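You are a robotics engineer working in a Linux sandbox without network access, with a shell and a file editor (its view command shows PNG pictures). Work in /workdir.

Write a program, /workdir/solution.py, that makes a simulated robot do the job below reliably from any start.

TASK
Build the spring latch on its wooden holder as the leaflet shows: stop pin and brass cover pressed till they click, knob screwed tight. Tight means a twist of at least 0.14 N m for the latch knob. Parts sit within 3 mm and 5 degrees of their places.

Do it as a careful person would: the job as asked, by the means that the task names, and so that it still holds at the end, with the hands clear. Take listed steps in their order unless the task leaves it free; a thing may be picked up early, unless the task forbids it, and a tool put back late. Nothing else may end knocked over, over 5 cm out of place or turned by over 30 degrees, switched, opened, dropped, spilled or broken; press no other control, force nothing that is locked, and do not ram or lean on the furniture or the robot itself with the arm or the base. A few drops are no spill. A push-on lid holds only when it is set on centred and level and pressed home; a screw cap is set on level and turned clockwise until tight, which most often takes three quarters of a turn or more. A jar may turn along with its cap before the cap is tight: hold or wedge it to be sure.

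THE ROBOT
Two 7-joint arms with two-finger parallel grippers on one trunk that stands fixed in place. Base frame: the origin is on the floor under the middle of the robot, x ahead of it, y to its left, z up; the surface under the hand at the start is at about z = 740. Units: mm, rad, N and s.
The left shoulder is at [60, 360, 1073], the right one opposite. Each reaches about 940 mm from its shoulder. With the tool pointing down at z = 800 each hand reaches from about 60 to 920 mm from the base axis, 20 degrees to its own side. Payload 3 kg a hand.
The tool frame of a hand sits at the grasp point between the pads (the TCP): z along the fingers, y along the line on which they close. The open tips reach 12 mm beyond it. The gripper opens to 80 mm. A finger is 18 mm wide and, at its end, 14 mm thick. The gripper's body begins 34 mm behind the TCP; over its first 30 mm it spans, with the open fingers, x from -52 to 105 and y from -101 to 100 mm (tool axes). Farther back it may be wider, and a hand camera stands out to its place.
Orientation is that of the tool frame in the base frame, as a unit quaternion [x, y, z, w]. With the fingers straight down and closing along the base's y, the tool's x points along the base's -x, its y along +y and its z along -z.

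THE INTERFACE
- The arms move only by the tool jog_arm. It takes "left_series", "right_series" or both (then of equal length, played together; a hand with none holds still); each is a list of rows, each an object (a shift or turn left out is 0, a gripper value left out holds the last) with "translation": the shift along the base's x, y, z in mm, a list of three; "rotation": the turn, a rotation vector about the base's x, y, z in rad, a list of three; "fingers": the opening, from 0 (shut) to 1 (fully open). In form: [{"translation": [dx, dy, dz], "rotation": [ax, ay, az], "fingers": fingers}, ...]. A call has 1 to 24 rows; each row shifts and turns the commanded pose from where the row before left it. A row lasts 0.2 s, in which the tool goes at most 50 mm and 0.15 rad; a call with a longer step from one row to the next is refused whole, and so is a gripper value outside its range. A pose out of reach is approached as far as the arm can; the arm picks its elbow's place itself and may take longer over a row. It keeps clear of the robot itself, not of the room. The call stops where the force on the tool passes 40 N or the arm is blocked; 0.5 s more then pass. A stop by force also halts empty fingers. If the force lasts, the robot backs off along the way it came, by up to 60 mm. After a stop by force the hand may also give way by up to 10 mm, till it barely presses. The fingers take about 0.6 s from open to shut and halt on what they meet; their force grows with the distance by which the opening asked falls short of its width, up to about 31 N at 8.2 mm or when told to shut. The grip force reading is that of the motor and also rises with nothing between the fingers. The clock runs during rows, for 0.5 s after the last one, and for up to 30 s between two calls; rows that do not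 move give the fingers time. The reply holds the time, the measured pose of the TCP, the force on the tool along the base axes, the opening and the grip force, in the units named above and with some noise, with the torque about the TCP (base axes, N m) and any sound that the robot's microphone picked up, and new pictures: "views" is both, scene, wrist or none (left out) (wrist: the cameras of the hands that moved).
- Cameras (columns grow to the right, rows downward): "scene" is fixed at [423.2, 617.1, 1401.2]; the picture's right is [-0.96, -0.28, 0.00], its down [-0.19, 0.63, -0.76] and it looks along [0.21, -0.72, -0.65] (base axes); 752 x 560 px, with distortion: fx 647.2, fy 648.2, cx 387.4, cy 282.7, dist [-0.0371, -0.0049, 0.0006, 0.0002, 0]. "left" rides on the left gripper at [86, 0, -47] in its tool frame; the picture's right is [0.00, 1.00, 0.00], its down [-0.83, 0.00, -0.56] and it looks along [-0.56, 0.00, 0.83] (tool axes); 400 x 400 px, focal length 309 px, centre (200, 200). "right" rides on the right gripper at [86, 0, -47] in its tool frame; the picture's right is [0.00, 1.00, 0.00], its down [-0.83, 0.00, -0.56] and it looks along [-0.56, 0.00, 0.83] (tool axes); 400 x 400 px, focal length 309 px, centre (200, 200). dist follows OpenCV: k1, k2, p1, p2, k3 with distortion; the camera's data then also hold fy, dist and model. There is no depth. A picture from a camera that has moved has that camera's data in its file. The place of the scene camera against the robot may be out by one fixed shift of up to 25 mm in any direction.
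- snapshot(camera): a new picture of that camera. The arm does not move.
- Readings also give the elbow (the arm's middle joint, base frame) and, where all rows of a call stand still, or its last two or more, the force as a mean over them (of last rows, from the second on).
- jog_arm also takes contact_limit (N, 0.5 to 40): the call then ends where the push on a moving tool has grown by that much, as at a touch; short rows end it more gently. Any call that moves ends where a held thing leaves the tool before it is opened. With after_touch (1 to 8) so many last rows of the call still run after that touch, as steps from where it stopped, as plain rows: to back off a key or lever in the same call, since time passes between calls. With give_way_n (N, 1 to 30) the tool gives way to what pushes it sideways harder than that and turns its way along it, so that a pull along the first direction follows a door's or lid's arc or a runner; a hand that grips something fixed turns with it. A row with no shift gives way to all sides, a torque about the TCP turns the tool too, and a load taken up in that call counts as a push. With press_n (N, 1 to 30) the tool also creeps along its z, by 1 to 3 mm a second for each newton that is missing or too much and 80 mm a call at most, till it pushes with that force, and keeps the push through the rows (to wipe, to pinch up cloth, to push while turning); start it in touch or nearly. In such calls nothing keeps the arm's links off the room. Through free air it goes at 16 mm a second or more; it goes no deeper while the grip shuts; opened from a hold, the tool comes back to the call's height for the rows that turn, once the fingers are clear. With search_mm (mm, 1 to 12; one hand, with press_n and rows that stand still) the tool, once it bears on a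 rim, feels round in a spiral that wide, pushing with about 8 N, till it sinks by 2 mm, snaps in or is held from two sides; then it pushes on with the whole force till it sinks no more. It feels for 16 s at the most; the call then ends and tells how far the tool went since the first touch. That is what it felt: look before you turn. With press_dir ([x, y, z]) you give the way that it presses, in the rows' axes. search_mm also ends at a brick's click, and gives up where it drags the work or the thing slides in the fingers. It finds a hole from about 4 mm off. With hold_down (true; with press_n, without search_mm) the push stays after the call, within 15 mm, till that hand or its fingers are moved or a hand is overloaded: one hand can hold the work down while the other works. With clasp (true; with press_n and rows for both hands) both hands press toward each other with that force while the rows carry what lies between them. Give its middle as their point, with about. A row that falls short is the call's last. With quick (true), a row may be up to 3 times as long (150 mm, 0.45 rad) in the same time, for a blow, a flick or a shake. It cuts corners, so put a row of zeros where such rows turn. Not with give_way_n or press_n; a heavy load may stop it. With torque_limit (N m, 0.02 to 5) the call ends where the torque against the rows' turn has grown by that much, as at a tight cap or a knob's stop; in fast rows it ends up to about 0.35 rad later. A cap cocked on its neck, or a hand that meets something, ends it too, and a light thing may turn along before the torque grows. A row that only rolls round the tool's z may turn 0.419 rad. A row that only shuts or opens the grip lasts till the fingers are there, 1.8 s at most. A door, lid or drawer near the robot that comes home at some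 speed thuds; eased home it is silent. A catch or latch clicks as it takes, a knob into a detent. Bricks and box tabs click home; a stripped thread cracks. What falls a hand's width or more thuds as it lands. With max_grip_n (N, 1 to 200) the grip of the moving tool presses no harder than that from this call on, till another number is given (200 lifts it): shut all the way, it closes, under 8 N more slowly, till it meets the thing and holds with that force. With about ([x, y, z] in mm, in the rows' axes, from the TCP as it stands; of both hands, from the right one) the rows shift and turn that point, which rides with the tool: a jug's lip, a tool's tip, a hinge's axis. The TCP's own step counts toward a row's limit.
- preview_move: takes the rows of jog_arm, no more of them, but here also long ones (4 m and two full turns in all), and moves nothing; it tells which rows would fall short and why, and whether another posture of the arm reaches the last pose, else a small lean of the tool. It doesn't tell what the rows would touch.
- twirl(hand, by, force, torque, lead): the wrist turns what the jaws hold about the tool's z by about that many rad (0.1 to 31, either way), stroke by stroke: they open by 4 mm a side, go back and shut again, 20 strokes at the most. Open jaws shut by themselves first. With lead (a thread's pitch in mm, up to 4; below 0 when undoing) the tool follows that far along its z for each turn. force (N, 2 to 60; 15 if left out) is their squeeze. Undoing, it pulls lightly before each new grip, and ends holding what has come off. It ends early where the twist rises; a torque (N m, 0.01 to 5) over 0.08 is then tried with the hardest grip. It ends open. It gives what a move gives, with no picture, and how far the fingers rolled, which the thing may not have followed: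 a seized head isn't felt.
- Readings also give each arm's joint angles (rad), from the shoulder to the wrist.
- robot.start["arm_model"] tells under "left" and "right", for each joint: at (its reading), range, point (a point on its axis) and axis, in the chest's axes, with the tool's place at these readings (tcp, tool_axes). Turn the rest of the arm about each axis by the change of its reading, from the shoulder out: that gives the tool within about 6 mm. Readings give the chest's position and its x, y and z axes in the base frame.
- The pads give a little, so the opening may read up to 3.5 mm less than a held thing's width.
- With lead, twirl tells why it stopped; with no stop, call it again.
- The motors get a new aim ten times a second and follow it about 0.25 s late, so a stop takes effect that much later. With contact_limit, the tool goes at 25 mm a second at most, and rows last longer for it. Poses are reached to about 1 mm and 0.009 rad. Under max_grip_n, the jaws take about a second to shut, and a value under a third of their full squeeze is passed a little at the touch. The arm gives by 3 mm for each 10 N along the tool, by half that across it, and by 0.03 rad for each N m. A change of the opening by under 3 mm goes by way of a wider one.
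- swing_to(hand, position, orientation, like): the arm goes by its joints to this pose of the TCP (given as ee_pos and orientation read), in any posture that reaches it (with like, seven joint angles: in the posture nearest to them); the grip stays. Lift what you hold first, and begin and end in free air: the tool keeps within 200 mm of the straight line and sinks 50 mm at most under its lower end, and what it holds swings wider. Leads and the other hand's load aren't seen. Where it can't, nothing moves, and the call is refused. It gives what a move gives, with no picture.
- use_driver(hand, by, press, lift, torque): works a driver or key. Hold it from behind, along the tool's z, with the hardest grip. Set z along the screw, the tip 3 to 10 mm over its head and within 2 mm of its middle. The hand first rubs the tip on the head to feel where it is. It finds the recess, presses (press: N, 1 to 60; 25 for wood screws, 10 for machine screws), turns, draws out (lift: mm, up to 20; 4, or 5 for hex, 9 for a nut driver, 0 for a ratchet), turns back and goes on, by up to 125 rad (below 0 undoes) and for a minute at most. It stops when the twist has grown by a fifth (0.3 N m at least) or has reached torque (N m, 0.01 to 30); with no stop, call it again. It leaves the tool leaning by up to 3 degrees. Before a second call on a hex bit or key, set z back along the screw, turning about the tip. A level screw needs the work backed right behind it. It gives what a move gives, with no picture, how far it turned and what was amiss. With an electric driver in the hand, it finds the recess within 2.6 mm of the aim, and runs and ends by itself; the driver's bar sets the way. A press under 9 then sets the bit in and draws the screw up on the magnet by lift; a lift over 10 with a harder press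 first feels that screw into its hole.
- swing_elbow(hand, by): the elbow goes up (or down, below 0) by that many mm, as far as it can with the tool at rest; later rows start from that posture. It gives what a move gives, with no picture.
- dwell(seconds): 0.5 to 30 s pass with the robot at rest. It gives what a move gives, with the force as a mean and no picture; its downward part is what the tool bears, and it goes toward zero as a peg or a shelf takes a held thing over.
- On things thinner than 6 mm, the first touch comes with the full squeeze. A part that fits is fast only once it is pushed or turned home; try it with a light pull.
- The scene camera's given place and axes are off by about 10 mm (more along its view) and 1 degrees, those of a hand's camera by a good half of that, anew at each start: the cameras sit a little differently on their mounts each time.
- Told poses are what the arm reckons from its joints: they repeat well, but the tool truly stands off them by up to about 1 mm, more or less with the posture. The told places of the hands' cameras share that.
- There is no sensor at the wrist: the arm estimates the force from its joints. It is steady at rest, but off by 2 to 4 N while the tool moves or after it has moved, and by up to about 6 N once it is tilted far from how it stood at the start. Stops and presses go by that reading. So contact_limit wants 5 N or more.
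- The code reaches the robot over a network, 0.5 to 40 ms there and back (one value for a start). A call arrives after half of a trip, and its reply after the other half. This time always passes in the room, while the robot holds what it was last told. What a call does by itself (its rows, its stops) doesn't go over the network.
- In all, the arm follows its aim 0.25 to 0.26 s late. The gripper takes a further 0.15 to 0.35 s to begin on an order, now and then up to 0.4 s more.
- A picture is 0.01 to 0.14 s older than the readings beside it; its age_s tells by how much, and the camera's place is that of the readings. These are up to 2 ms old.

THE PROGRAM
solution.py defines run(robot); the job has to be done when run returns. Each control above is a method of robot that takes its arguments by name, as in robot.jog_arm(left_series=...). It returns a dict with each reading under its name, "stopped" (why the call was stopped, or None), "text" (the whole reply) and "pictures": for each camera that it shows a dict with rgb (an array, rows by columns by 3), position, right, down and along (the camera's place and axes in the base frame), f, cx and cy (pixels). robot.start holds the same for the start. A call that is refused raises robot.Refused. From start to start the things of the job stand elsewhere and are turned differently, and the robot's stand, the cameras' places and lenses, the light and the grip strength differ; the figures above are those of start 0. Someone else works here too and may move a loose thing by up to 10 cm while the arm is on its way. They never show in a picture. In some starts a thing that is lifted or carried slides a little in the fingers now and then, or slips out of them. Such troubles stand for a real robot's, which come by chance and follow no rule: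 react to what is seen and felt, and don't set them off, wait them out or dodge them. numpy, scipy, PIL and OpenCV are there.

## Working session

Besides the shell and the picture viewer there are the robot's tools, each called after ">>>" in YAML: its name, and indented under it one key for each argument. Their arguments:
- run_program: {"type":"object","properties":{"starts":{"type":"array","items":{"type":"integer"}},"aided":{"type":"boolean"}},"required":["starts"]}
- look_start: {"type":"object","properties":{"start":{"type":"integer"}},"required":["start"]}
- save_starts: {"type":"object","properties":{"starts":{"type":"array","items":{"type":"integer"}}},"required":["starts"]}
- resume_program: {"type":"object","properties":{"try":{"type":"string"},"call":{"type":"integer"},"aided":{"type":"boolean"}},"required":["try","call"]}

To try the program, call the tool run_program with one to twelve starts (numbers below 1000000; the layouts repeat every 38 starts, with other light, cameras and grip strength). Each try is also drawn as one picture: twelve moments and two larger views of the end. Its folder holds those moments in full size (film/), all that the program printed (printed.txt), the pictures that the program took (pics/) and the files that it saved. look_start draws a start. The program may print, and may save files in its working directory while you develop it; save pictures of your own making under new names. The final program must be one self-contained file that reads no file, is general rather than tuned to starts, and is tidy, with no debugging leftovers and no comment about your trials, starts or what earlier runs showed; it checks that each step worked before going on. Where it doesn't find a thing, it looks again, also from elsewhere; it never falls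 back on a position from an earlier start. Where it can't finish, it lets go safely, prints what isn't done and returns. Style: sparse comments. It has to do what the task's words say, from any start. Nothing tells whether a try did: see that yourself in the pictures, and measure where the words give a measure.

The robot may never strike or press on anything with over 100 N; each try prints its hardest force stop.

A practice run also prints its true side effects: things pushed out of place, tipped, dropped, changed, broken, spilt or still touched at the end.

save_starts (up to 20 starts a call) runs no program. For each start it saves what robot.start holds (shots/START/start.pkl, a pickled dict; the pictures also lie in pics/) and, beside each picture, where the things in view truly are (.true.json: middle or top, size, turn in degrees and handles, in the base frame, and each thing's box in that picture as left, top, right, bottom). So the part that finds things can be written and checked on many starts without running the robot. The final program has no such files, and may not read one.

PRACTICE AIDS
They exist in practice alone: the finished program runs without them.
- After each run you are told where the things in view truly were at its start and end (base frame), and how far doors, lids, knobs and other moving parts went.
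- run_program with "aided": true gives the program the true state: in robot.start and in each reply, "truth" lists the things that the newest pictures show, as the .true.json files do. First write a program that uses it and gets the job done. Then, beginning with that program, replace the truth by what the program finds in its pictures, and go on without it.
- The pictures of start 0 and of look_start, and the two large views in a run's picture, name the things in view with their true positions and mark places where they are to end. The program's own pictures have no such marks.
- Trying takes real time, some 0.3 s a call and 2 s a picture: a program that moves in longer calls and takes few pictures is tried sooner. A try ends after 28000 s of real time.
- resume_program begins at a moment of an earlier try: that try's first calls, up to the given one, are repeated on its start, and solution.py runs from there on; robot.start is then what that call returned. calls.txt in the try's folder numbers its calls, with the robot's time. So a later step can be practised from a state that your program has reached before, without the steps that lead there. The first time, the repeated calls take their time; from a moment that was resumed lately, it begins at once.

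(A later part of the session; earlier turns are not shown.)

```bash
cd /workdir && cat src/c_vision.py
```

```text
# ---------------------------------------------------------------- seeing

MOUNT = move(86, 0, -47) @ turn(y=-34.22) @ turn(z=90)
LYING = (20, 20, 0.3, 0.3, 0.3, 20)


def ramp(value, low, high):
    return np.clip((value - low) / (high - low), 0, 1)


def blur(image, sigma):
    return cv2.GaussianBlur(image, (0, 0), sigma)


def sample(image, uv, how=cv2.INTER_LINEAR):
    uv = uv.astype(np.float32)
    return cv2.remap(image, uv[..., 0], uv[..., 1], how, borderMode=cv2.BORDER_REPLICATE)


class Camera:
    """What is learnt about a hand's camera: how it sits on the tool and how it shows the grey of the table."""

    def __init__(self):
        self.mount = MOUNT.copy()
        self.grey = np.full(3, 120, np.float32)


class View:
    def __init__(self, camera, picture, tool, width):
        self.camera, self.tool, self.width = camera, tool, width
        self.rgb = blur(picture["rgb"].astype(np.float32), 0.6)
        self.f, self.mid = picture["f"], np.array([picture["cx"], picture["cy"]]) - 0.5
        self.size = np.array(self.rgb.shape[1::-1])
        self.maps = {}

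    @property
    def pose(self):
        return self.tool @ self.camera.mount

    def pixels(self, P):
        return self.f * P[..., :2] / np.maximum(P[..., 2:], 1) + self.mid.astype(P.dtype)

    def within(self, uv, border=2):
        return ((uv > border) & (uv < self.size - 1 - border)).all(-1)

    def ground(self, uv):
        rays = np.c_[(uv - self.mid) / self.f, np.ones(len(uv))] @ self.pose[:3, :3].T
        return self.pose[:3, 3] + rays * (TABLE - self.pose[2, 3]) / np.minimum(rays[:, 2:], -1e-3)

    @cached_property
    def open_sight(self):
        """1 where the fingers don't block the view."""
        mask = np.ones(self.rgb.shape[:2], np.uint8)
        for solid in fingers(round(self.width, 1)).solids:
            uv = self.pixels(apply(inv(self.camera.mount), solid.reshape(-1, 3)))
            cv2.fillConvexPoly(mask, cv2.convexHull(np.round(uv).astype(np.int32)), 0)
        return cv2.erode(mask, np.ones((7, 7), np.uint8)).astype(np.float32)

    def shows(self, P):
        uv = self.pixels(apply(inv(self.pose), P))
        return self.within(uv) & (sample(self.open_sight, uv[None])[0] > 0.5)

    @cached_property
    def gradient(self):
        """The strength of the edge at each pixel, from 0 to 1, and twice the angle of its normal."""
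        image = np.log(self.rgb + 25)
        gx, gy = (cv2.Sobel(image, cv2.CV_32F, *d) / 8 for d in ((1, 0), (0, 1)))
        a, b = (gx * gx - gy * gy).mean(2), 2 * (gx * gy).mean(2)
        return np.hypot(a, b) ** 0.5, np.arctan2(b, a)

    def oriented(self, slack):
        """For eight directions of an edge: how well one within slack pixels runs that way."""
        if slack not in self.maps:
            strength, angle = self.gradient
            strength = ramp(strength, 0.008, 0.03) * ramp(strength / (cv2.dilate(strength, np.ones((3, 3))) + 1e-6), 0.6, 0.9)
            disc = cv2.getStructuringElement(cv2.MORPH_ELLIPSE, (2 * (slack // 2) + 1,) * 2)
            self.maps[slack] = np.stack([
                blur(cv2.dilate((strength * ramp(np.cos(angle - k * np.pi / 4), 0.6, 0.9)).astype(np.float32), disc), 0.4 * slack)
                for k in range(8)])
        return self.maps[slack]

    @cached_property
    def colours(self):
        """Brightness, redness and yellowness against the table's grey, as logarithms."""
        r, g, b = cv2.split(np.log((blur(self.rgb, 0.7) + 8) / (self.camera.grey + 8)))
        return (r + g) / 2, r - g, g - b

    def material(self, name):
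        """How much each pixel looks like that material, from 0 to 1."""
        if name not in self.maps:
            light, red, yellow = self.colours
            plain = ramp(red + yellow, 0.25, 0.16)

            def above_ground(image, scale):
                small = np.clip(128 + scale * image[::4, ::4], 0, 255).astype(np.uint8)
                ground = cv2.resize(cv2.medianBlur(small, 25), image.shape[::-1]).astype(np.float32)
                return image - (ground - 127.5) / scale

            self.maps[name] = {
                "brass": lambda: ramp(yellow, 0.33, 0.5) * ramp(red, 0.6, 0.45),
                "wood": lambda: ramp(red, 0.04, 0.08) * ramp(yellow, 0.06, 0.12) * ramp(yellow, 0.5, 0.35),
                "dark": lambda: ramp(light, -0.35, -0.6) * plain,
                "steel": lambda: ramp(above_ground(light, 100), 0.02, 0.2) * plain,
                "nylon": lambda: plain * np.maximum(ramp(above_ground(light, 100), 0.1, 0.3) * ramp(red + yellow, -0.03, 0.02),
                                                    ramp(above_ground(red + yellow, 300), 0.02, 0.06)),
                "coils": lambda: ramp(blur(np.minimum(self.gradient[0], 0.06), 2.5), 0.015, 0.04) * plain
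                * ramp(blur(light, 2.5), -0.7, -0.5),
            }[name]().astype(np.float32)
        return self.maps[name]

    def edges(self, shape, pose, reach, others=()):
        """The shape's edge points (camera frame), how the picture's edges move with them, how far off these lie."""
        C = inv(self.pose) @ pose
        index, outline = shape.seen(inv(C)[:3, 3])
        P = apply(C, shape.points[index])
        keep = self.within(self.pixels(P), 3) & (P[:, 2] > 10)
        for other, at in others:
            back = inv(at) @ self.pose
            keep[keep] = ~other.hides(apply(back, P[keep]) if keep.any() else np.zeros((0, 3)), back[:3, 3], 0.5)
        index, outline, P = index[keep], outline[keep], P[keep]
        if not len(index):
            return P, P, np.zeros(0), np.zeros(0), np.zeros(0), outline
        uv = self.pixels(P)
        along = 10 * (self.pixels(P + 0.1 * shape.tangents[index] @ C[:3, :3].T) - uv)
        span = norm(along, axis=1) * shape.length[index]
        along = unit(along)
        normal = along[:, ::-1] * (1, -1)
        steps = np.arange(-reach - 1, reach + 1.01, 0.5)
        line = uv[:, None] + steps[:, None] * normal[:, None]
        profile = sum(sample(self.rgb, line + k * along[:, None], cv2.INTER_CUBIC) for k in (-1.2, 0, 1.2)) / 3
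        slope = norm(profile[:, 2:] - profile[:, :-2], axis=2) / np.sqrt(3)
        slope /= (profile.mean((1, 2))[:, None] + 60) / 180
        peak = (slope[:, 1:-1] >= slope[:, :-2]) & (slope[:, 1:-1] > slope[:, 2:])
        merit = peak * np.minimum(slope[:, 1:-1], 25) * np.exp(-0.5 * (steps[2:-2] / (0.6 * reach)) ** 2)
        i, j = np.arange(len(uv)), merit.argmax(1) + 1
        a, b, c = slope[i, j - 1], slope[i, j], slope[i, j + 1]
        found = merit.max(1) > 0
        offset = found * (steps[j + 1] + 0.25 * (a - c) / np.minimum(a - 2 * b + c, -1e-6))
        pull = self.f / P[:, 2:] * np.c_[normal, -(normal * P[:, :2]).sum(1) / P[:, 2]]
        return P, pull, offset, found * ramp(b, 2, 8), span, outline

    def blockers(self, others=()):
        return [(fingers(round(self.width, 1)), self.tool), *others]

    def match(self, shape, poses, slack, material=None):
        """How well the picture bears out each of many poses, and which share of the shape is in view."""
        C = (inv(self.pose) @ poses).astype(np.float32)
        eye = unit(-np.einsum("nji,nj->ni", C[:, :3, :3], C[:, :3, 3]) - shape.centre)
        azimuth = np.round(np.degrees(np.arctan2(eye[:, 1], eye[:, 0])) / 15).astype(int) % 24
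        elevation = np.round(np.degrees(np.arcsin(np.clip(eye[:, 2], -1, 1))) / 10).astype(int) + 9
        key, maps = azimuth * 19 + elevation, self.oriented(slack)
        score, share = np.zeros(len(poses)), np.zeros(len(poses))
        for k in np.unique(key):
            points, members = shape.template(int(k // 19 * 15), int(k % 19 * 10 - 90)), np.flatnonzero(key == k)
            for n in np.array_split(members, len(members) // 2000 + 1):
                uv = self.pixels(points @ C[n, :3, :3].transpose(0, 2, 1) + C[n, None, :3, 3])
                way = uv[:, 60:120] - uv[:, :60]
                way = np.round(np.arctan2(way[..., 0], -way[..., 1]) * 8 / np.pi).astype(int) % 8
                u, v = (np.clip(uv[..., i] + 0.5, 0, self.size[i] - 1).astype(int) for i in (0, 1))
                seen = self.within(uv) * (self.open_sight[v, u] if material else 1)

                def mean(values, part):
                    return (values * seen[:, part]).sum(1) / np.maximum(seen[:, part].sum(1), 1)

                score[n], share[n] = mean(maps[way, v[:, :60], u[:, :60]], slice(60)), seen[:, :60].mean(1)
                if material:
                    stuff = self.material(material)[v[:, 120:], u[:, 120:]]
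                    score[n] = (score[n] + mean(stuff[:, :30], slice(120, 150)) - mean(stuff[:, 30:], slice(150, 180))) / 2
        return score, share


def twist_rows(P, pull, frame):
    """How edge offsets change with a small shift (mm) and turn (degrees) in the axes of frame."""
    P, pull = apply(inv(frame), P), pull @ frame[:3, :3]
    return np.c_[pull, np.radians(np.cross(P, pull))]


def robust_step(rows, offsets, weights, reach, spread, drift):
    stiff = 1 / np.asarray(spread, float) ** 2
    step = np.zeros(len(stiff))
    for scale in (reach, reach / 2, reach / 3, reach / 4):
        w = weights / (1 + ((offsets - rows @ step) / scale) ** 2) ** 2
        step = np.linalg.solve((rows.T * w) @ rows + np.diag(stiff), (rows.T * w) @ offsets - stiff * drift)
    return step


def fit(shape, pose, views, spread=LYING, reaches=(5, 3, 2, 2), others=(), axes=np.eye(4)):
    """Moves the pose onto the edges in the views; spread says how far it may be off along and about the axes."""
    drift = np.zeros(6)
    for reach in reaches:
        frame = axes.copy()
        frame[:3, 3] = apply(pose, shape.centre)
        found = [(view, view.edges(shape, pose, reach, view.blockers(others))) for view in views]
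        rows = np.vstack([twist_rows(e[0], e[1], inv(view.pose) @ frame) for view, e in found])
        offsets, weights = (np.concatenate(c) for c in zip(*((e[2], e[3] * np.minimum(e[4] / 3, 1)) for _, e in found)))
        step = robust_step(rows, offsets, weights, reach, spread, drift)
        drift += step
        pose = frame @ nudge(step) @ inv(frame) @ pose
    return pose


def support(shape, pose, view, others=()):
    """The share of the shape's edges that the picture shows, and their length in pixels."""
    _, _, offset, strength, span, outline = view.edges(shape, pose, 2, view.blockers(others))
    weight = span * np.where(outline, 1, 0.5)
    return (weight * strength * ramp(abs(offset), 1.5, 0.7)).sum() / (weight.sum() + 1e-9), span.sum()


def shifted(pose, **spans):
    """The pose shifted over a grid; each span is (half its width, its step)."""
    grid = np.meshgrid(*(np.arange(-spans[a][0], spans[a][0] + 1e-6, spans[a][1]) if a in spans else [0] for a in "xyz"))
    poses = np.tile(pose, (grid[0].size, 1, 1))
    poses[:, :3, 3] += np.stack([g.ravel() for g in grid], 1)
    return poses


def calibrate(camera, views, sights=(), holder=None, reaches=(6, 4, 3, 2, 2)):
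    """Fits the camera's mount to the fingers in the views and, with sights of the holder, to that too."""
    for reach in reaches:
        rows, offsets, weights = [], [], []
        for view, on_holder in [(v, False) for v in views] + [(v, True) for v in sights]:
            thing = (HOLDER.shape, holder, reach, view.blockers()) if on_holder else (fingers(view.width), view.tool, reach)
            P, pull, offset, strength, _, _ = view.edges(*thing)
            own = twist_rows(P, pull, inv(view.pose) @ holder) if on_holder else np.zeros((len(P), 6))
            rows.append(np.c_[-twist_rows(P, pull, np.eye(4)), own])
            offsets.append(offset)
            weights.append(strength if on_holder else strength / len(views))
        off = inv(MOUNT) @ camera.mount
        spread = (10, 10, 10) + ((0.6,) * 3 if sights else (0.02,) * 3) + (20, 20, 1, 0.05, 0.05, 20)
        step = robust_step(np.vstack(rows), np.concatenate(offsets), np.concatenate(weights), reach, spread,
                           np.r_[off[:3, 3], rotvec(off), np.zeros(6)])
        camera.mount = camera.mount @ nudge(step)
        holder = holder @ nudge(step[6:]) if sights else holder
    return holder


def find_mount(camera, views):
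    """The fingers are what stays put in pictures taken from different places with the same opening."""
    view, hand = copy.copy(views[0]), fingers(views[0].width)
    view.maps = {5: np.min([v.oriented(5) for v in views if abs(v.width - view.width) < 1], 0)}
    tried = []
    for depth in range(-28, 32, 4):
        camera.mount = MOUNT @ move(z=depth)
        shifts = shifted(np.eye(4), x=(18, 1), y=(18, 1))
        score, share = view.match(hand, view.pose @ shifts @ inv(camera.mount), 5)
        camera.mount = camera.mount @ inv(shifts[(score * np.minimum(share, 0.2)).argmax()])
        calibrate(camera, views, reaches=(8, 5, 3, 2))
        found = [v.edges(fingers(v.width), v.tool, 2) for v in views]
        tried.append((np.concatenate([e[3] * (abs(e[2]) < 1) for e in found]).mean(), camera.mount))
    quality, camera.mount = max(tried, key=lambda t: t[0])
    return quality


def find_grey(camera, views):
    spots = np.array([(x, y, TABLE) for x in range(540, 760, 4) for y in range(-150, 250, 4)], float)
    camera.grey = np.median(np.vstack([sample(v.rgb, v.pixels(apply(inv(v.pose), spots))[None])[0][v.shows(spots)]
                                       for v in views]), 0)


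def rate(kind, pose, view, others=()):
    """How sure the view is of the thing at this pose (0 to 1), and how much that view counts."""
    edges, length = support(kind.shape, pose, view, others)
    if not length:
        return 0.0, 0.0
    plain, share = view.match(kind.shape, pose[None], 2)
    both, share = view.match(kind.shape, pose[None], 2, kind.material)
    return (edges + 2 * both[0] - plain[0]) / 2, length * share[0] ** 2


def guesses(kind, view, allowed, count):
    """The likeliest poses of the thing on the table in one view."""
    shape, eye = kind.shape, view.pose[:3, 3]
    slack = int(np.clip(5 * view.f / (1.2 * (eye[2] - TABLE)), 5, 11))
    stuff = blur(view.material(kind.material), slack / 2)
    around = cv2.blur(stuff, (int(shape.radius * slack * 0.6) + 20,) * 2)
    grid = shifted(move(*eye[:2], TABLE), x=(400, 4), y=(400, 4))[:, :3, 3]
    grid = grid[(norm(grid - eye, axis=1) < 1.75 * (eye[2] - TABLE)) & allowed(grid)]
    found = []
    for rest in kind.rests[:1] if kind is BAR else kind.rests:
        uv = view.pixels(apply(inv(view.pose), grid + apply(rest, shape.centre)))
        inside = np.flatnonzero(view.within(uv))
        if not len(inside):
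            continue
        spots = grid[inside[(sample(stuff, uv[None, inside])[0] > 0.2) & (sample(around, uv[None, inside])[0] < 0.8)]]
        turns = np.array([turn(z=a) @ rest for a in kind.yaws(rest, min(300 / shape.radius, 15))
                          if a < 180 or len(variants(kind, rest)) == 1])
        poses = np.repeat(turns[None], len(spots), 0)
        poses[:, :, :3, 3] += spots[:, None]
        poses = poses.reshape(-1, 4, 4)
        score, share = view.match(shape, poses, slack, kind.material)
        score *= np.minimum(1, share / 0.7)
        for _ in range(count if len(poses) else 0):
            best = score.argmax()
            if score[best] > 0.33:
                found.append((score[best], poses[best]))
            score[norm(poses[:, :2, 3] - poses[best, :2, 3], axis=1) < max(12, shape.radius / 2)] = 0
    return [pose for _, pose in sorted(found, key=lambda f: -f[0])[:count + len(kind.rests) - 1]]


def variants(kind, pose):
    """The pose and those with the same outline."""
    turns = [np.eye(4), FLIP] if kind in (PLATE, COVER, BAR, BOARD) else [np.eye(4)]
    turns += [T @ turn(x=90) for T in turns] if kind is BAR else []
    return [pose @ T if kind is BAR else about(apply(pose, kind.shape.centre), T) @ pose for T in turns]


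def best_variant(kind, sightings, others=()):
    """Which of the variants the (view, pose) pairs bear out best."""
    found = np.array([[support(kind.shape, variant, view, others) for variant in variants(kind, pose)] for view, pose in sightings])
    return ((found[..., 0] - 0.4) * found[..., 1]).sum(0).argmax()


def look_for(kind, views, allowed, count=2):
    """Places of the thing on the table as (certainty, pose), the surest first."""
    shape, found = kind.shape, []
    for view in views:
        for guess in guesses(kind, view, allowed, count):
            pose = fit(shape, guess, [view], (4, 4, 0.3, 0.3, 0.3, 10), (5, 3, 2))
            if rate(kind, pose, view)[0] < 0.35:
                continue
            witnesses = [v for v in views if v is view or v.shows(apply(pose, shape.corners)).mean() > 0.6]
            fitted = [(v, pose if v is view else fit(shape, pose, [v], (1.5, 1.5, 0.3, 0.3, 0.3, 1), (3, 2))) for v in witnesses]
            i = best_variant(kind, fitted)
            sure, weight = np.array([rate(kind, variants(kind, p)[i], v) for v, p in fitted]).T
            found.append((sure @ weight ** 2 / (weight @ weight + 1e-9), variants(kind, pose)[i]))
    kept = []
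    for sure, pose in sorted(found, key=lambda f: -f[0]):
        if all(norm(apply(pose, shape.centre) - apply(p, shape.centre)) > max(11, shape.radius / 2) for _, p in kept):
            kept.append((sure, pose))
    return kept


def resolve(kind, centre, views, others=()):
    """The pose of a round thing near centre, however it leans, as (certainty, pose)."""
    shape, found = kind.shape, []
    tilts = [kind.resting(turn(y=a)) for a in range(0, 91 if kind is SPRING else 181, 15)]
    poses = np.array([shifted(move(*centre[:2], TABLE) @ turn(z=a) @ rest, x=(12, 2), y=(12, 2))
                      for rest in tilts for a in kind.yaws(rest, 20)])
    score = sum(view.match(shape, poses.reshape(-1, 4, 4), 5, kind.material)[0] for view in views).reshape(poses.shape[:2])
    for k in np.argsort(-score.max(1))[:12]:
        pose = fit(shape, poses[k, score[k].argmax()], views, (3, 3, 0.7, 6, 6, 6), (6, 4, 3, 2), others)
        sure, weight = np.array([rate(kind, pose, view, others) for view in views]).T
        found.append((sure @ weight / (weight.sum() + 1e-9), pose))
    sure, pose = max(found, key=lambda f: f[0])
    axis = pose[:3, 0] if kind is SPRING else pose[:3, 2]
    tilt = np.degrees(-np.arcsin(axis[2]) if kind is SPRING else np.arccos(axis[2]))
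    tilt = next((a for a in (0, 90, -90, 180) if abs(tilt - a) < 4), tilt)
    level = move(*apply(pose, shape.centre)[:2], TABLE) @ turn(z=np.degrees(np.arctan2(axis[1], axis[0])))
    return sure, level @ kind.resting(turn(y=tilt))


def seen_at(views, P, image):
    """The mean of image(view) at the points P over the views that show them; NaN where none does."""
    flat, total, count = P.reshape(-1, 3), 0, 0
    for view in views:
        uv = view.pixels(apply(inv(view.pose), flat))
        u, v = np.clip(uv + 0.5, 0, view.size - 1).astype(int).T
        shown = view.within(uv) * view.open_sight[v, u]
        total, count = total + shown * image(view)[v, u], count + shown
    return np.where(count > 0, total / np.maximum(count, 1), np.nan).reshape(P.shape[:-1])


def find_tape(views):
    """The y of the yellow line that bounds the work place on the left."""
    ys = np.arange(100.0, 600, 2)
    P = np.array([[(x, y, TABLE) for x in range(520, 800, 5)] for y in ys])
    yellow = np.nan_to_num(seen_at(views, P, lambda v: v.material("brass"))).mean(1)
    yellow = np.convolve(yellow, np.ones(7) / 7, "same")
    return ys[yellow.argmax()] if yellow.max() > 0.4 else 450.0


def find_leaflet(views, tape):
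    """The leaflet: a bright page that begins along a straight foot, to the right of the tape."""
    def best(poses, inside, outside):
        a, b = (seen_at(views, P @ poses[:, :3, :3].transpose(0, 2, 1) + poses[:, None, :3, 3], lambda v: v.colours[0])
                for P in (inside, outside))
        return poses[np.nan_to_num(np.clip(a - b, -0.1, 0.25)).sum(1).argmax()]

    foot = np.c_[np.arange(-200, 201, 10), np.zeros((41, 2))]
    sides = np.array([(x, 0.51 * z, z) for x in (-1, 1) for z in range(6, 60, 6)])
    pose = best(np.vstack([shifted(move(870, tape - y, TABLE) @ turn(z=a), x=(170, 3))
                           for a in np.arange(-105, -74, 1.5) for y in range(200, 460, 40)]), foot + (0, 3, 7), foot - (0, 7, 0))
    return best(np.array([pose @ move(x, y) @ turn(z=a) for x in range(-81, 82, 3) for y in range(-12, 5, 2) for a in (-2, -1, 0, 1, 2)]),
                np.vstack([foot + (0, 2, 5), sides * (206, 1, 1)]), np.vstack([foot - (0, 3, 0), sides * (215, 1, 1)]))
```

```bash
cd /workdir && cat src/d_arm.py src/e_plan.py
```

```text
# ---------------------------------------------------------------- moving

STILL = {"translation": [0, 0, 0]}


class Setback(Exception):
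    """A step went wrong in a way that a new look and another try may mend."""


class Stuck(Exception):
    """The job can't be finished."""


def lean_of(T):
    """The turn (degrees) that takes straight down onto the tool's z."""
    return unit(np.cross((0, 0, -1), T[:3, 2])) * np.degrees(np.arccos(np.clip(-T[2, 2], -1, 1)))


def rows_between(poses):
    return [{"translation": (b[:3, 3] - a[:3, 3]).tolist(), "rotation": np.radians(rotvec(b @ inv(a))).tolist()}
            for a, b in zip(poses, poses[1:])]


def steps(a, b, n):
    shift, rotation = b[:3, 3] - a[:3, 3], rotvec(b @ inv(a))
    return [move(*shift * k / n) @ about(a[:3, 3], turn(*rotation * k / n)) @ a for k in range(n + 1)]


def divide(poses, mm, degrees):
    """The same way in steps that are no longer than this."""
    way = [poses[0]]
    for a, b in zip(poses, poses[1:]):
        length = max(norm(b[:3, 3] - a[:3, 3]) / mm, norm(rotvec(b @ inv(a))) / degrees)
        way += steps(a, b, max(1, int(np.ceil(length))))[1:]
    return way


class Arm:
    def __init__(self, robot, side, readings):
        self.robot, self.side, self.readings = robot, side, readings
        self.sign = 1 if side == "left" else -1
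        self.shoulder = np.add(robot.start["chest position"], robot.start["arm_model"][side]["point"][0])
        self.camera = Camera()
        self.load = self.in_hand = self.grip_width = self.taken_at = None
        self.clicked = False

    @property
    def pose(self):
        T = move(*self.readings[self.side + "_ee_pos"])
        T[:3, :3] = Rotation.from_quat(self.readings[self.side + "_orientation"]).as_matrix()
        return T

    @property
    def width(self):
        return self.readings[self.side + "_width"]

    @property
    def force(self):
        return np.array(self.readings[self.side + "_force"])

    def wrist(self, T):
        """For tool poses: about where the wrist's middle is, and the last joint's angle in degrees."""
        z = T[..., :3, 2]
        inward = unit((self.shoulder - T[..., :3, 3]) * (1, 1, 0))
        inward = unit(inward - z * (inward * z).sum(-1, keepdims=True))
        across = np.cross(z, inward)
        offset = unit(inward + 0.8 * across * across[..., 2:])
        angle = -self.sign * np.degrees(np.arctan2((np.cross(offset, T[..., :3, 0]) * z).sum(-1), (offset * T[..., :3, 0]).sum(-1)))
        return T[..., :3, 3] - 207 * z + 88 * offset, wrap(angle + 45) - 45

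    def strain(self, T):
        """How awkward tool poses are for this arm; infinite where they are out of reach."""
        wrist, angle = self.wrist(T)
        span = norm(wrist - self.shoulder, axis=-1)
        lean = np.degrees(np.arccos(np.clip(-T[..., 2, 2], -1, 1)))
        cost = lean / 15 + abs(angle + 20) / 300 + 1.5 * ramp(span, 680, 714) + span / 1000 + ramp(abs(angle + 45), 135, 160)
        return np.where((span < 714) & (abs(angle + 45) < 160) & (lean < 54), cost, np.inf)

    def heading(self, T, angle):
        """The tool's yaw, with as many full turns as suit that angle of the last joint."""
        yaw = yaw_of(turn(*-lean_of(T)) @ T @ DOWN)
        near = np.degrees(np.arctan2(*(T[:3, 3] - self.shoulder)[1::-1])) + self.sign * angle
        return near + wrap(yaw - near)

    def sweep(self, a, b):
        """Poses from a to b that turn the wrist the way round that its last joint allows."""
        ends = np.array([np.r_[T[:3, 3], lean_of(T), self.heading(T, self.wrist(T)[1])] for T in (a, b)])
        change = ends[1] - ends[0]
        n = 1 + int(max(norm(change[:3]) / 130, norm(change[3:6]) / 25, abs(change[6]) / 40))
        return [move(*s[:3]) @ turn(*s[3:6]) @ turn(z=s[6]) @ DOWN for s in np.linspace(*ends, n + 1)]

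    def reaches(self, poses):
        poses = [self.pose] + list(poses)
        keep = np.unique(np.linspace(0, len(poses) - 1, 25).round().astype(int))
        try:
            reply = self.robot.preview_move(**{self.side + "_series": rows_between([poses[k] for k in keep])})
        except self.robot.Refused:
            return False
        return "fall short" not in reply["text"]

    def note(self, reply):
        self.readings.update(reply)
        self.clicked |= any(sound in str(reply.get("heard")) for sound in ("snap", "click"))
        if self.load and self.width < self.grip_width - 3:
            self.load, lost = None, self.load
            lost.pose, lost.sure = self.pose @ self.in_hand, False
            raise Setback(f"the {lost.kind.name} slipped out of the fingers")
        return reply

    def jog(self, rows, **options):
        for k in range(0, len(rows), 24):
            reply = self.note(self.robot.jog_arm(**{self.side + "_series": rows[k:k + 24]}, **options))
            if reply["stopped"]:
                break
        return reply

    def follow(self, poses, speed=45):
        """Goes through free air, speed mm a row at most."""
        if self.load:
            speed = min(speed, 30)
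        reply = self.jog(rows_between(divide([self.pose, *poses], speed, 8)))
        if reply["stopped"]:
            raise Setback(f"the {self.side} arm was stopped on its way")
        if norm(self.pose[:3, 3] - poses[-1][:3, 3]) > 4:
            self.jog(rows_between(divide([self.pose, poses[-1]], speed, 8)))

    def settle(self, target, within=0.25):
        for _ in range(5):
            if norm(self.pose[:2, 3] - target[:2, 3]) < within and norm(rotvec(target @ inv(self.pose))) < 0.5:
                break
            self.follow([target])

    def feel(self, target, speed=3, limit=7):
        """Goes slowly to the target; tells whether it met something on the way."""
        return bool(self.jog(rows_between(divide([self.pose, target], speed, 2)), contact_limit=limit)["stopped"])

    def press(self, force, rows=4, **options):
        return self.jog([STILL] * rows, press_n=force, press_dir=[0, 0, -1], **options)

    def rise(self, height, speed=20):
        self.follow([move(z=height) @ self.pose], speed)

    def open(self, width):
        self.load = None
        self.jog([{"fingers": min(width / 80, 1)}])

    def shut(self, force=60):
        self.jog([{"fingers": 0}], max_grip_n=force)
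        self.jog([STILL])

    def view(self, picture):
        tool = np.eye(4)
        tool[:3, :3] = Rotation.from_matrix(np.array([picture[k] for k in ("right", "down", "along")]).T).as_matrix()
        tool = tool @ inv(MOUNT)
        tool[:3, 3] = self.pose[:3, 3]
        return View(self.camera, picture, tool, self.width)

    def look(self):
        return self.view(self.jog([STILL], views="wrist")["pictures"][self.side])


# ---------------------------------------------------------------- planning

Plan = namedtuple("Plan", "cost arm take opening leave grip width")


class Thing:
    def __init__(self, kind, pose=None):
        self.kind, self.shape, self.pose = kind, kind.shape, pose
        self.sure, self.known, self.placed = pose is not None, False, False

    @property
    def centre(self):
        return apply(self.pose, self.shape.centre)


def gap(a, pose_a, b, pose_b, enough=15.0):
    """About how far apart two shapes are, up to enough."""
    least = enough
    if norm(apply(pose_a, a.centre) - apply(pose_b, b.centre)) < a.radius + b.radius + enough:
        for one, other, T in ((a, b, inv(pose_b) @ pose_a), (b, a, inv(pose_a) @ pose_b)):
            P = apply(T, one.points)
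            P = P[((P > other.corners.min(0) - enough) & (P < other.corners.max(0) + enough)).all(1)]
            least = min(least, other.distance(P).min()) if len(P) else least
    return least


def lowest(shape, T):
    return (shape.corners @ T[..., 2, :3, None])[..., 0].min(-1) + T[..., 2, 3]


class Table:
    """What is known of the things on the table, and the ways among them."""

    def __init__(self):
        self.things, self.walls, self.bounds = [], [], None

    def loose(self, *apart):
        return [t for t in self.things if t not in apart and t.pose is not None and not t.placed and t.kind is not BOARD]

    def obstacles(self, *apart):
        return [(t.shape, t.pose) for t in self.things if t not in apart and t.pose is not None] + self.walls

    def room(self, arm, tool, width, *apart):
        """How much the hand and wrist have to spare at this pose."""
        wrist = arm.wrist(tool)[0]
        least = wrist[2] - TABLE - 70
        for shape, pose in self.obstacles(*apart):
            least = min(least, gap(hand(width), tool, shape, pose), shape.distance(apply(inv(pose), [wrist]))[0] - 65)
        return least

    def raised(self, tool, load=None, in_hand=None):
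        """The pose straight above from which the hand and its load pass over everything."""
        low = min(lowest(hand(80), tool), lowest(load.shape, tool @ in_hand) if load else np.inf)
        top = max([TABLE + 44] + [apply(t.pose, t.shape.corners)[:, 2].max() for t in self.things
                                  if t is not load and t.pose is not None])
        return move(z=max(0, top + 10 - low)) @ tool

    def route(self, arm, start, end, load=None, in_hand=None):
        """Poses up from start, over the things and down to end; None if the leaflet is in every way."""
        a, b = self.raised(start, load, in_hand), self.raised(end, load, in_hand)
        for pull in (0, 60, 140):
            c, d = (move(*unit((arm.shoulder - T[:3, 3]) * (1, 1, 0)) * pull) @ T for T in (a, b))
            poses = [self.raised(T, load, in_hand) for T in [a] * bool(pull) + arm.sweep(c, d) + [b] * bool(pull)]
            between = divide(poses, 40, 12)[1:-1]
            if all(gap(shape, T @ offset, *wall) > 4 for T in between for wall in self.walls
                   for shape, offset in [(hand(50), np.eye(4))] + ([(load.shape, in_hand)] if load else [])):
                return poses + [end]
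        return None

    def spots(self, thing, rests, keep_out):
        """Free poses for the thing on the table, those with room round them and near the middle first."""
        obstacles = self.obstacles(thing) + keep_out
        low, high = self.bounds
        P = np.array([(x, y, TABLE + 3) for x in np.arange(low[0], high[0], 10) for y in np.arange(low[1], high[1], 10)])
        room = np.min([shape.distance(apply(inv(pose), P)) for shape, pose in obstacles]
                      + [(P[:, :2] - low).min(1), (high - P[:, :2]).min(1)], 0)
        cost = norm(P[:, :2] - (560, 0), axis=1) / 200 + norm(P - thing.centre, axis=1) / 600 - np.minimum(room - thing.shape.radius, 45) / 20
        places = []
        for _ in range(6):
            places.append(P[cost.argmin(), :2])
            cost[norm(P[:, :2] - places[-1], axis=1) < 70] = np.inf
        for rest, place in itertools.product(rests, places):
            for yaw in thing.kind.yaws(rest, 30):
                pose = move(*place, TABLE) @ turn(z=yaw) @ rest
                corners = apply(pose, thing.shape.corners)[:, :2]
                if (corners > low).all() and (corners < high).all() and all(gap(thing.shape, pose, *o) > 10 for o in obstacles):
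                    yield pose


class Holds:
    """The grips with which the arms can hold a thing at one pose and along a way of offsets from it."""

    def __init__(self, table, arms, thing, pose, way=(), upright=False):
        self.table, self.arms, self.thing, self.way, self.known = table, arms, thing, (np.eye(4), *way), {}
        self.grips = thing.kind.grips
        grips = np.array([grip for _, grip, _ in self.grips])
        self.tools = pose @ np.array(thing.kind.twins) @ grips[:, None]
        floor = np.array([lowest(hand(width + 8), tools) for (_, _, width), tools in zip(self.grips, self.tools)]) - TABLE
        bad = (floor < 0.6) | (abs(self.tools[..., 2, 1]) > 0.1) | (upright & (grips[:, None, 2, 2] > -0.999))
        self.cost = np.array([np.max([arm.strain(offset @ self.tools) for offset in self.way], 0) for arm in arms])
        self.cost[:, bad] = np.inf
        if any(gap(thing.shape, offset @ pose, t.shape, t.pose) < 4 for offset in way for t in table.loose(thing)):
            self.cost[:] = np.inf

    def stands(self, a, g):
        """(cost, tool, opening) for that arm and grip, the best first."""
        if (a, g) not in self.known:
            cost, width, found = self.cost[a, g], self.grips[g][2], []
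            for k in np.argsort(cost)[:np.isfinite(cost).sum()]:
                if len(found) > 2 and cost[k] > found[0][0] + 0.5:
                    break
                for extra, least in ((12, 2.5), (6, 0.4)):
                    room = min(self.table.room(self.arms[a], offset @ self.tools[g, k], width + extra, self.thing) for offset in self.way)
                    if room > least:
                        found.append((cost[k] + 0.5 * (extra < 12) + ramp(room, 4, 0), self.tools[g, k], width + extra))
                        break
                    if room < -5:
                        break
                found.sort(key=lambda f: f[0])
            self.known[a, g] = found[:3]
        return self.known[a, g]

    def plans(self, goal, slack=0.7):
        """Ways to take the thing here and leave it at the goal's pose, the best first."""
        bound = self.cost.min(2) + goal.cost.min(2) + [cost for cost, _, _ in self.grips]
        found = []
        for k in np.argsort(bound, axis=None)[:np.isfinite(bound).sum()]:
            a, g = np.unravel_index(k, bound.shape)
            if found and bound[a, g] > found[0].cost + slack:
                break
            cost, grip, width = self.grips[g]
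            if self.stands(a, g):
                found += [Plan(cost + c + d, self.arms[a], take, opening, leave, grip, width)
                          for (c, take, opening), (d, leave, _) in itertools.product(self.stands(a, g), goal.stands(a, g))]
                found.sort(key=lambda plan: plan.cost)
        return found
```

```bash
cd /workdir && cat src/f_job.py src/g_job.py
```

```text
# ---------------------------------------------------------------- knowing the table

SURVEY = ((450, 300, -100, 50), (450, 100, -300, 50), (690, 100, -300, 80), (690, 300, -100, 80))
KIT = (BOARD, PLATE, COVER, BAR, KNOB, GUIDE, GUIDE, PIN, SPRING)


class Bench:
    """The two arms and what they have seen."""

    def __init__(self, robot):
        self.robot, self.readings = robot, dict(robot.start)
        self.arms = [Arm(robot, side, self.readings) for side in ("left", "right")]
        self.table = Table()
        self.holder, self.kit = Thing(HOLDER), [Thing(kind) for kind in KIT]
        self.table.things = [self.holder] + self.kit
        self.tape = self.leaflet = None

    def others(self, thing):
        return [(t.shape, t.pose) for t in self.table.things if t is not thing and t.sure]

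    def make_way(self, arm):
        self.park(self.arms[arm is self.arms[0]])

    def go(self, arm, pose):
        self.make_way(arm)
        self.travel(arm, pose)

    def travel(self, arm, pose):
        route = self.table.route(arm, arm.pose, pose, arm.load, arm.in_hand)
        if not route:
            raise Setback("the leaflet is in the way")
        arm.follow(route)

    def park(self, arm):
        home = move(430, 360 * arm.sign, 1000) @ DOWN
        if norm(arm.pose[:3, 3] - home[:3, 3]) > 10:
            self.travel(arm, home)

    def survey(self, shift=(0, 0, 0)):
        views = []
        for x, *ys, width in SURVEY:
            goals = [move(*shift) @ move(x, y, 975) @ DOWN for y in ys]
            n = max(len(divide([arm.pose, goal], 45, 8)) for arm, goal in zip(self.arms, goals))
            series = {arm.side + "_series": [dict(row, fingers=width / 80) for row in rows_between(steps(arm.pose, goal, n))]
                      + [STILL] * 2 for arm, goal in zip(self.arms, goals)}
            reply = self.robot.jog_arm(**series, views="wrist")
            self.readings.update(reply)
            views += [arm.view(reply["pictures"][arm.side]) for arm in self.arms]
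        return views

    def get_bearings(self):
        """Finds how the cameras sit, the holder, the bounds of the work place and the parts."""
        views = []
        for shift in ((0, 0, 0), (-30, 40, -20), (-20, -50, 10)):
            views += self.survey(shift)
            own = [[v for v in views if v.camera is arm.camera] for arm in self.arms]
            quality = [find_mount(arm.camera, seen) for arm, seen in zip(self.arms, own)]
            for arm, seen in zip(self.arms, own):
                find_grey(arm.camera, seen)
            self.tape = find_tape(views)
            found = look_for(HOLDER, views, lambda P: (P[:, 0] > 400) & (P[:, 1] < self.tape - 50))
            if min(quality) > 0.35 and found and found[0][0] > 0.55:
                break
        else:
            raise Stuck("the holder wasn't found")
        pose = found[0][1]
        self.holder.pose, self.holder.sure, self.holder.placed = pose if yaw_of(pose) < 0 else pose @ FLIP, True, True
        self.leaflet = find_leaflet(views, self.tape) @ move(y=-5)
        self.table.walls = [(LEAFLET.shape, self.leaflet), (NEIGHBOUR, move(y=self.tape, z=TABLE))]
        for arm, seen in zip(self.arms, own):
            self.tune(arm, seen)
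        self.take_stock(views)
        P = np.vstack([apply(t.pose, t.shape.corners)[:, :2] for t in self.table.things if t.sure])
        self.table.bounds = P.min(0), np.array([P[:, 0].max(), self.tape - 25])

    def tune(self, arm, views):
        """Refines a camera's mount by close looks at the holder."""
        def refine():
            sights = [v for v in views if v.shows(apply(self.holder.pose, HOLDER.shape.corners)).mean() > 0.5]
            self.holder.pose = calibrate(arm.camera, views, sights, self.holder.pose)

        refine()
        for k in range(3):
            views.append(self.look_at(self.holder.centre, 85, [arm], views[len(views) - k:]))
        refine()

    def look_at(self, point, height, arms=None, unlike=()):
        """A view of the point from whichever side a hand gets to best, other than those of the given views."""
        options = [(arm.strain(tool) + back / 40 + norm(tool[:3, 3] - arm.pose[:3, 3]) / 600, arm, tool)
                   for arm, yaw, back in itertools.product(arms or self.arms, range(0, 360, 20), (0, 30, 60, 100))
                   for tool in [move(*point[:2], TABLE + height) @ turn(z=yaw) @ move(54 - 0.68 * height - back) @ DOWN]]
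        for cost, arm, tool in sorted(options, key=lambda o: o[0] + sum(max(0, o[2][:3, 0] @ v.tool[:3, 0] - 0.4) * 6 for v in unlike)):
            if np.isfinite(cost) and self.table.room(arm, tool, 80) > 8 and self.table.route(arm, arm.pose, tool):
                self.go(arm, tool)
                if arm.width < 75:
                    arm.open(80)
                return arm.look()
        raise Setback("no hand gets near enough to look")

    def in_work_place(self, P):
        x, y, _ = apply(inv(self.leaflet), P).T
        return (P[:, 0] > 330) & (P[:, 0] < 980) & (P[:, 1] < self.tape + 30) & ((y < 15) | (abs(x) > 210))

    def take_stock(self, views):
        """Looks in the views for the things whose places aren't known."""
        for kind in dict.fromkeys(t.kind for t in self.kit if not t.sure):
            for sure, pose in look_for(kind, views, self.in_work_place, 3):
                wanted = [t for t in self.kit if t.kind is kind and not t.sure]
                on_tape = kind.material != "dark" and abs(apply(pose, kind.shape.centre)[1] - self.tape) < 15
                if wanted and sure > (0.7 if on_tape else 0.55) and self.in_work_place(pose[None, :3, 3])[0] and all(
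                        gap(kind.shape, pose, *other) > -2 for other in self.others(None)):
                    wanted[0].pose, wanted[0].sure, wanted[0].known = pose, True, False

    def doubt(self, views):
        """Marks the loose things that the views don't show where they were."""
        for thing in self.table.loose(*(arm.load for arm in self.arms)):
            others = self.others(thing)
            rates = [rate(thing.kind, fit(thing.shape, thing.pose, [v], (2, 2, 0.5, 0.3, 0.3, 2), (4, 3, 2), others), v, others)[0]
                     for v in views if thing.sure and v.shows(apply(thing.pose, thing.shape.corners)).all()]
            if rates and max(rates) < 0.4:
                thing.sure = False

    def inspect(self, thing):
        """Makes out from two sides how the thing lies."""
        views = [self.look_at(thing.centre, 75 if thing.kind.round else 110)]
        views.append(self.look_at(thing.centre, 75 if thing.kind.round else 110, unlike=views))
        if thing.kind.round:
            sure, pose = resolve(thing.kind, thing.centre, views, self.others(thing))
            thing.pose, thing.sure = (pose, True) if sure > 0.5 else (thing.pose, False)
        else:
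            thing.sure = False
            self.take_stock(views)
        thing.known = thing.sure

    def search(self, thing):
        """Looks for a thing round where it was last, then over the whole table."""
        for shift in (None, (0, 0, 0), (-30, 60, -60), (-40, -60, -60)):
            if shift:
                for arm in self.arms:
                    self.park(arm)
                views = self.survey(shift)
            else:
                views = [] if thing.pose is None else [self.look_at(thing.centre, 200)]
            self.doubt(views)
            self.take_stock(views)
            if thing.sure:
                self.inspect(thing)
            if thing.sure:
                return
        raise Stuck(f"the {thing.kind.name} wasn't found")


# ---------------------------------------------------------------- handling

class Hands(Bench):
    """Taking things and setting them down."""

    def holds(self, thing, pose, way=(), upright=False):
        return Holds(self.table, self.arms, thing, pose, way, upright)

    def choose(self, here, goal):
        for plan in here.plans(goal)[:8]:
            self.make_way(plan.arm)
            there = self.table.route(plan.arm, plan.arm.pose, plan.take)
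            on = self.table.route(plan.arm, plan.take, goal.way[-1] @ plan.leave, here.thing, inv(plan.grip))
            if there and on and plan.arm.reaches(there + on + [plan.leave]):
                return plan
        return None

    def take(self, thing, plan):
        """Grips and lifts the thing; False if it turns out to lie otherwise than planned."""
        arm, views, others = plan.arm, [], self.others(thing)
        thing.pose = planned = plan.take @ inv(plan.grip)
        self.go(arm, self.table.raised(move(z=65) @ plan.take))
        arm.open(plan.opening)
        for height in (25, 0):
            views.append(arm.look())
            thing.pose = fit(thing.shape, thing.pose, views, (5, 5, 0.7, 0.3, 0.3, 8), (8, 5, 3, 2), others)
            if rate(thing.kind, thing.pose, views[-1], others)[0] < thing.kind.plain:
                thing.sure = False
                return False
            turned = best_variant(thing.kind, [(view, thing.pose) for view in views], others)
            if turned or norm(thing.pose[:3, 3] - planned[:3, 3]) > 6:
                thing.pose = variants(thing.kind, thing.pose)[turned]
                return False
            take = thing.pose @ plan.grip
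            take[2, 3] = plan.take[2, 3]
            if height:
                self.doubt(views)
                arm.follow([move(z=max(height, arm.pose[2, 3] - take[2, 3] - 25)) @ take, move(z=height) @ take], 20)
        arm.settle(move(z=25) @ take, 0.6)
        if arm.feel(take):
            if arm.pose[2, 3] > take[2, 3] + 3:
                raise Setback(f"the fingers met something over the {thing.kind.name}")
            arm.rise(1.5)
        arm.shut()
        if abs(arm.width - plan.width) > 3:
            arm.open(plan.opening)
            raise Setback(f"the {thing.kind.name} wasn't gripped well")
        arm.load, arm.grip_width, arm.taken_at, arm.in_hand = thing, arm.width, thing.pose, inv(arm.pose) @ thing.pose
        arm.in_hand[1, 3] = inv(plan.grip)[1, 3]
        thing.known = False
        arm.rise(10, 4)
        arm.follow([self.table.raised(arm.pose, thing, arm.in_hand)])
        self.see_load(arm, arm.look())
        return True

    def see_load(self, arm, view):
        thing = arm.load
        thing.pose = view.tool @ arm.in_hand
        thing.pose = fit(thing.shape, thing.pose, [view], (0.7, 0.7, 0.7, 1, 2, 2), (8, 5, 3, 2), axes=view.tool)
        arm.in_hand = inv(view.tool) @ thing.pose

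    def see_work(self, view, base):
        """Refits the holder with all that is on it, then the thing that the next part goes onto."""
        if base.placed:
            change = fit(HOLDER.shape, self.holder.pose, [view], (1.5, 1.5, 0.7, 0.2, 0.2, 0.5), (6, 4, 3, 2),
                         self.others(self.holder)) @ inv(self.holder.pose)
            for thing in self.table.things:
                if thing.placed:
                    thing.pose = change @ thing.pose
        if base is not self.holder:
            base.pose = fit(base.shape, base.pose, [view], (1, 1, 0.3, 0.2, 0.2, 0.7), (6, 4, 3, 2), self.others(base))

    def hover(self, arm, base, place, heights):
        """Brings the load over its place on the base by sight; returns the tool's pose for that place."""
        self.go(arm, move(z=heights[0]) @ base.pose @ place @ inv(arm.in_hand))
        for height in heights[1:] + heights[-1:]:
            view = arm.look()
            self.see_load(arm, view)
            self.see_work(view, base)
            leave = base.pose @ place @ inv(arm.in_hand)
            arm.follow([move(z=height) @ leave], 12)
        arm.settle(move(z=heights[-1]) @ leave)
        return leave

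    def lower(self, arm, leave, rim=2.2):
        """Lowers the load into its place, feeling round if it stays on a rim; tells how far above the place it ends."""
        arm.feel(move(z=-1.5) @ leave, 2)
        if arm.pose[2, 3] > leave[2, 3] + rim:
            arm.press(9, search_mm=2)
        return arm.pose[2, 3] - leave[2, 3]

    def release(self, arm):
        thing = arm.load
        thing.pose = arm.pose @ arm.in_hand
        arm.open(arm.grip_width + 6)
        arm.rise(30, 10)

    def put_down(self, arm, pose):
        """Sets the load down at a pose on the table."""
        thing = arm.load
        self.go(arm, move(z=20) @ pose @ inv(arm.in_hand))
        self.see_load(arm, arm.look())
        leave = pose @ inv(arm.in_hand)
        arm.feel(move(z=max(-1.5, TABLE - lowest(hand(arm.width), leave))) @ leave, 2.5, 6)
        self.release(arm)
        thing.pose, thing.sure = pose, not thing.kind.round or thing.kind is SPRING

    def stages(self, thing):
        """Poses to which the thing can be moved, to be out of the way or to be gripped anew."""
        kind, board = thing.kind, self.kit[0]
        rests = kind.rests[:1]
        if kind in (PIN, KNOB):
            rests = kind.rests[1:-1] + [kind.resting(turn(y=105))] + rests
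        if kind is KNOB and board.sure and norm(thing.pose[:2, 3] - (board.pose @ SOCKET)[:2, 3]) > 10:
            yield board.pose @ SOCKET
        yield from self.table.spots(thing, rests, [(WORK_ROOM, self.holder.pose)])

    def shift(self, thing, goal=None):
        """Moves the thing to a free spot: if possible, one from which it can be brought to the goal."""
        here, options = self.holds(thing, thing.pose), []
        for pose in self.stages(thing):
            there = self.holds(thing, pose)
            if here.plans(there, 0):
                onward = not goal or there.plans(goal, 0)
                options.insert(0 if onward else len(options), (pose, there))
                if onward:
                    break
        for pose, there in options[:4]:
            plan = self.choose(here, there)
            if plan:
                break
        else:
            return False
        if self.take(thing, plan):
            arm, board, pose = plan.arm, self.kit[0], plan.leave @ inv(plan.grip)
            if lowest(thing.shape, pose) < TABLE + 5:
                self.put_down(arm, pose)
            else:
                place = inv(board.pose) @ pose
                if self.lower(arm, self.hover(arm, board, place, (30, 10)), 3) > 3:
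                    raise Setback("the knob didn't go into its board")
                self.release(arm)
                thing.pose, thing.known = board.pose @ place, True
        return True

    def bring(self, thing, base, place, way=(), upright=False):
        """Takes the thing so that it can go to its place on the base; returns the arm and the place as it suits the grip."""
        for _ in range(10):
            if not thing.sure:
                self.search(thing)
            elif thing.kind in (PIN, KNOB) and thing.pose[2, 2] < 0.99 and not thing.known:
                self.inspect(thing)
                continue
            pose = base.pose @ place
            goal = self.holds(thing, pose, way, upright)
            plan = self.choose(self.holds(thing, thing.pose), goal)
            if plan:
                fitting = inv(base.pose) @ plan.leave @ inv(plan.grip)
                if self.take(thing, plan):
                    return plan.arm, fitting
            elif not thing.known:
                self.inspect(thing)
            elif not goal.plans(goal, 0):
                self.clear(thing, [offset @ pose for offset in goal.way])
            elif not self.shift(thing, goal):
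                self.clear(thing, [thing.pose])
        raise Setback(f"the {thing.kind.name} couldn't be taken")

    def clear(self, thing, poses):
        """Moves away the loose thing that lies nearest to the thing at these poses."""
        def distance(other):
            return min(gap(thing.shape, pose, other.shape, other.pose, 110) for pose in poses)

        for other in sorted(self.table.loose(thing), key=distance):
            if distance(other) < 110:
                if not (other.sure and other.known):
                    return self.inspect(other) if other.sure else self.search(other)
                if self.shift(other):
                    return None
        raise Stuck(f"the {thing.kind.name} is out of reach")


# ---------------------------------------------------------------- the job

class Job(Hands):
    def verify(self, arm, thing, base, place):
        thing.pose, thing.placed = base.pose @ place, True
        view = arm.look()
        self.see_work(view, base)
        thing.pose = fit(thing.shape, thing.pose, [view], (1, 1, 1, 2, 2, 2), (6, 4, 3, 2), self.others(thing))
        return view

    def insert(self, thing, base, place, clear):
        arm, place = self.bring(thing, base, place)
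        for _ in range(3):
            if self.lower(arm, self.hover(arm, base, place, (clear + 25, clear + 3))) < 2.5:
                self.release(arm)
                return self.verify(arm, thing, base, place)
        raise Setback(f"the {thing.kind.name} didn't go in")

    def snap_in(self, thing, base, place, clear):
        arm, place = self.bring(thing, base, place)
        for _ in range(3):
            leave = self.hover(arm, base, place, (clear + 25, clear + 3))
            arm.clicked = False
            arm.feel(move(z=-1.5) @ leave, 2)
            for force, options in ((12, {}), (14, {"search_mm": 2}), (22, {})):
                if not arm.clicked and (force < 20 or arm.pose[2, 3] < leave[2, 3] + 4.5):
                    arm.press(force, **options)
            if arm.clicked:
                arm.press(8)
                self.release(arm)
                return self.verify(arm, thing, base, place)
        raise Setback(f"the {thing.kind.name} didn't click")

    def lay_spring(self, spring, plate):
        """Its coils hide where it ends, so it is felt against the left posts before it goes down past the stop."""
        arm, place = self.bring(spring, plate, move(-9.5, 0, 15.7))
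        along = plate.pose[:3, 0]
        leave = move(*-7.5 * along) @ self.hover(arm, plate, move(7.5) @ place, (45, 20))
        if arm.feel(move(*7.5 * along) @ move(z=5) @ leave, 2, 5):
            arm.rise(1.5)
        if not arm.feel(move(*-16 * along) @ arm.pose, 1.5, 6):
            raise Setback("the spring didn't meet the posts")
        leave[:2, 3] = arm.pose[:2, 3] + 1.2 * along[:2]
        arm.settle(move(z=5) @ leave)
        arm.feel(move(z=-1.5) @ leave, 2)
        if arm.pose[2, 3] > leave[2, 3] + 2.2:
            raise Setback("the spring didn't go in")
        self.release(arm)
        self.verify(arm, spring, plate, place)

    def slide_bar(self, bar, plate):
        way = [move(*plate.pose[:3, 0] * d) for d in (40, 80, 130)]
        arm, place = self.bring(bar, plate, move(5.2, 0, 16), way)
        self.hover(arm, plate, move(130) @ place, (30, 0))
        for x in (100, 65, 30, 0):
            if arm.feel(plate.pose @ move(x) @ place @ inv(arm.in_hand), 4, 15):
                raise Stuck("the bar caught")
        arm.settle(plate.pose @ place @ inv(arm.in_hand), 0.7)
        self.release(arm)
        self.verify(arm, bar, plate, place)

    def screw(self, knob, bar):
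        arm, place = self.bring(knob, bar, move(17.4, 0, 0.1), upright=True)
        leave = self.hover(arm, bar, place, (35, 18))
        arm.feel(leave, 2)
        arm.press(6)
        arm.look()
        arm.load = None
        for _ in range(5):
            say(arm.note(self.robot.twirl(hand=arm.side, by=6, force=15, torque=0.2, lead=1))["text"])
            arm.look()
        arm.rise(30)
        self.verify(arm, knob, bar, place)

    def recover(self):
        for arm in self.arms:
            try:
                arm.follow([self.table.raised(arm.pose, arm.load, arm.in_hand)], 10)
                if arm.load:
                    self.put_down(arm, arm.taken_at)
            except Setback:
                continue

    def step(self, n):
        _, plate, cover, bar, knob, first, second, pin, spring = self.kit
        if n == 0:
            self.get_bearings()
        if n == 1:
            self.insert(plate, self.holder, move(z=18.2), 9)
        if n == 2:
            self.insert(first, plate, move(-42, 0, 16), 16)
        if n == 3:
            self.insert(second, plate, move(42, 0, 16), 16)
        if n == 4:
            self.lay_spring(spring, plate)
        if n == 5:
            self.slide_bar(bar, plate)
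        if n == 6:
            self.snap_in(pin, bar, move(-67.9, 0, -0.2), 6.5)
        if n == 7:
            self.snap_in(cover, plate, move(z=3), 26)
        if n == 8:
            self.screw(knob, bar)


def run(robot):
    job = Job(robot)
    for n in range(9):
        for _ in range(4):
            try:
                job.step(n)
                break
            except Setback:
                job.recover()
        else:
            raise Stuck("too many setbacks")
```

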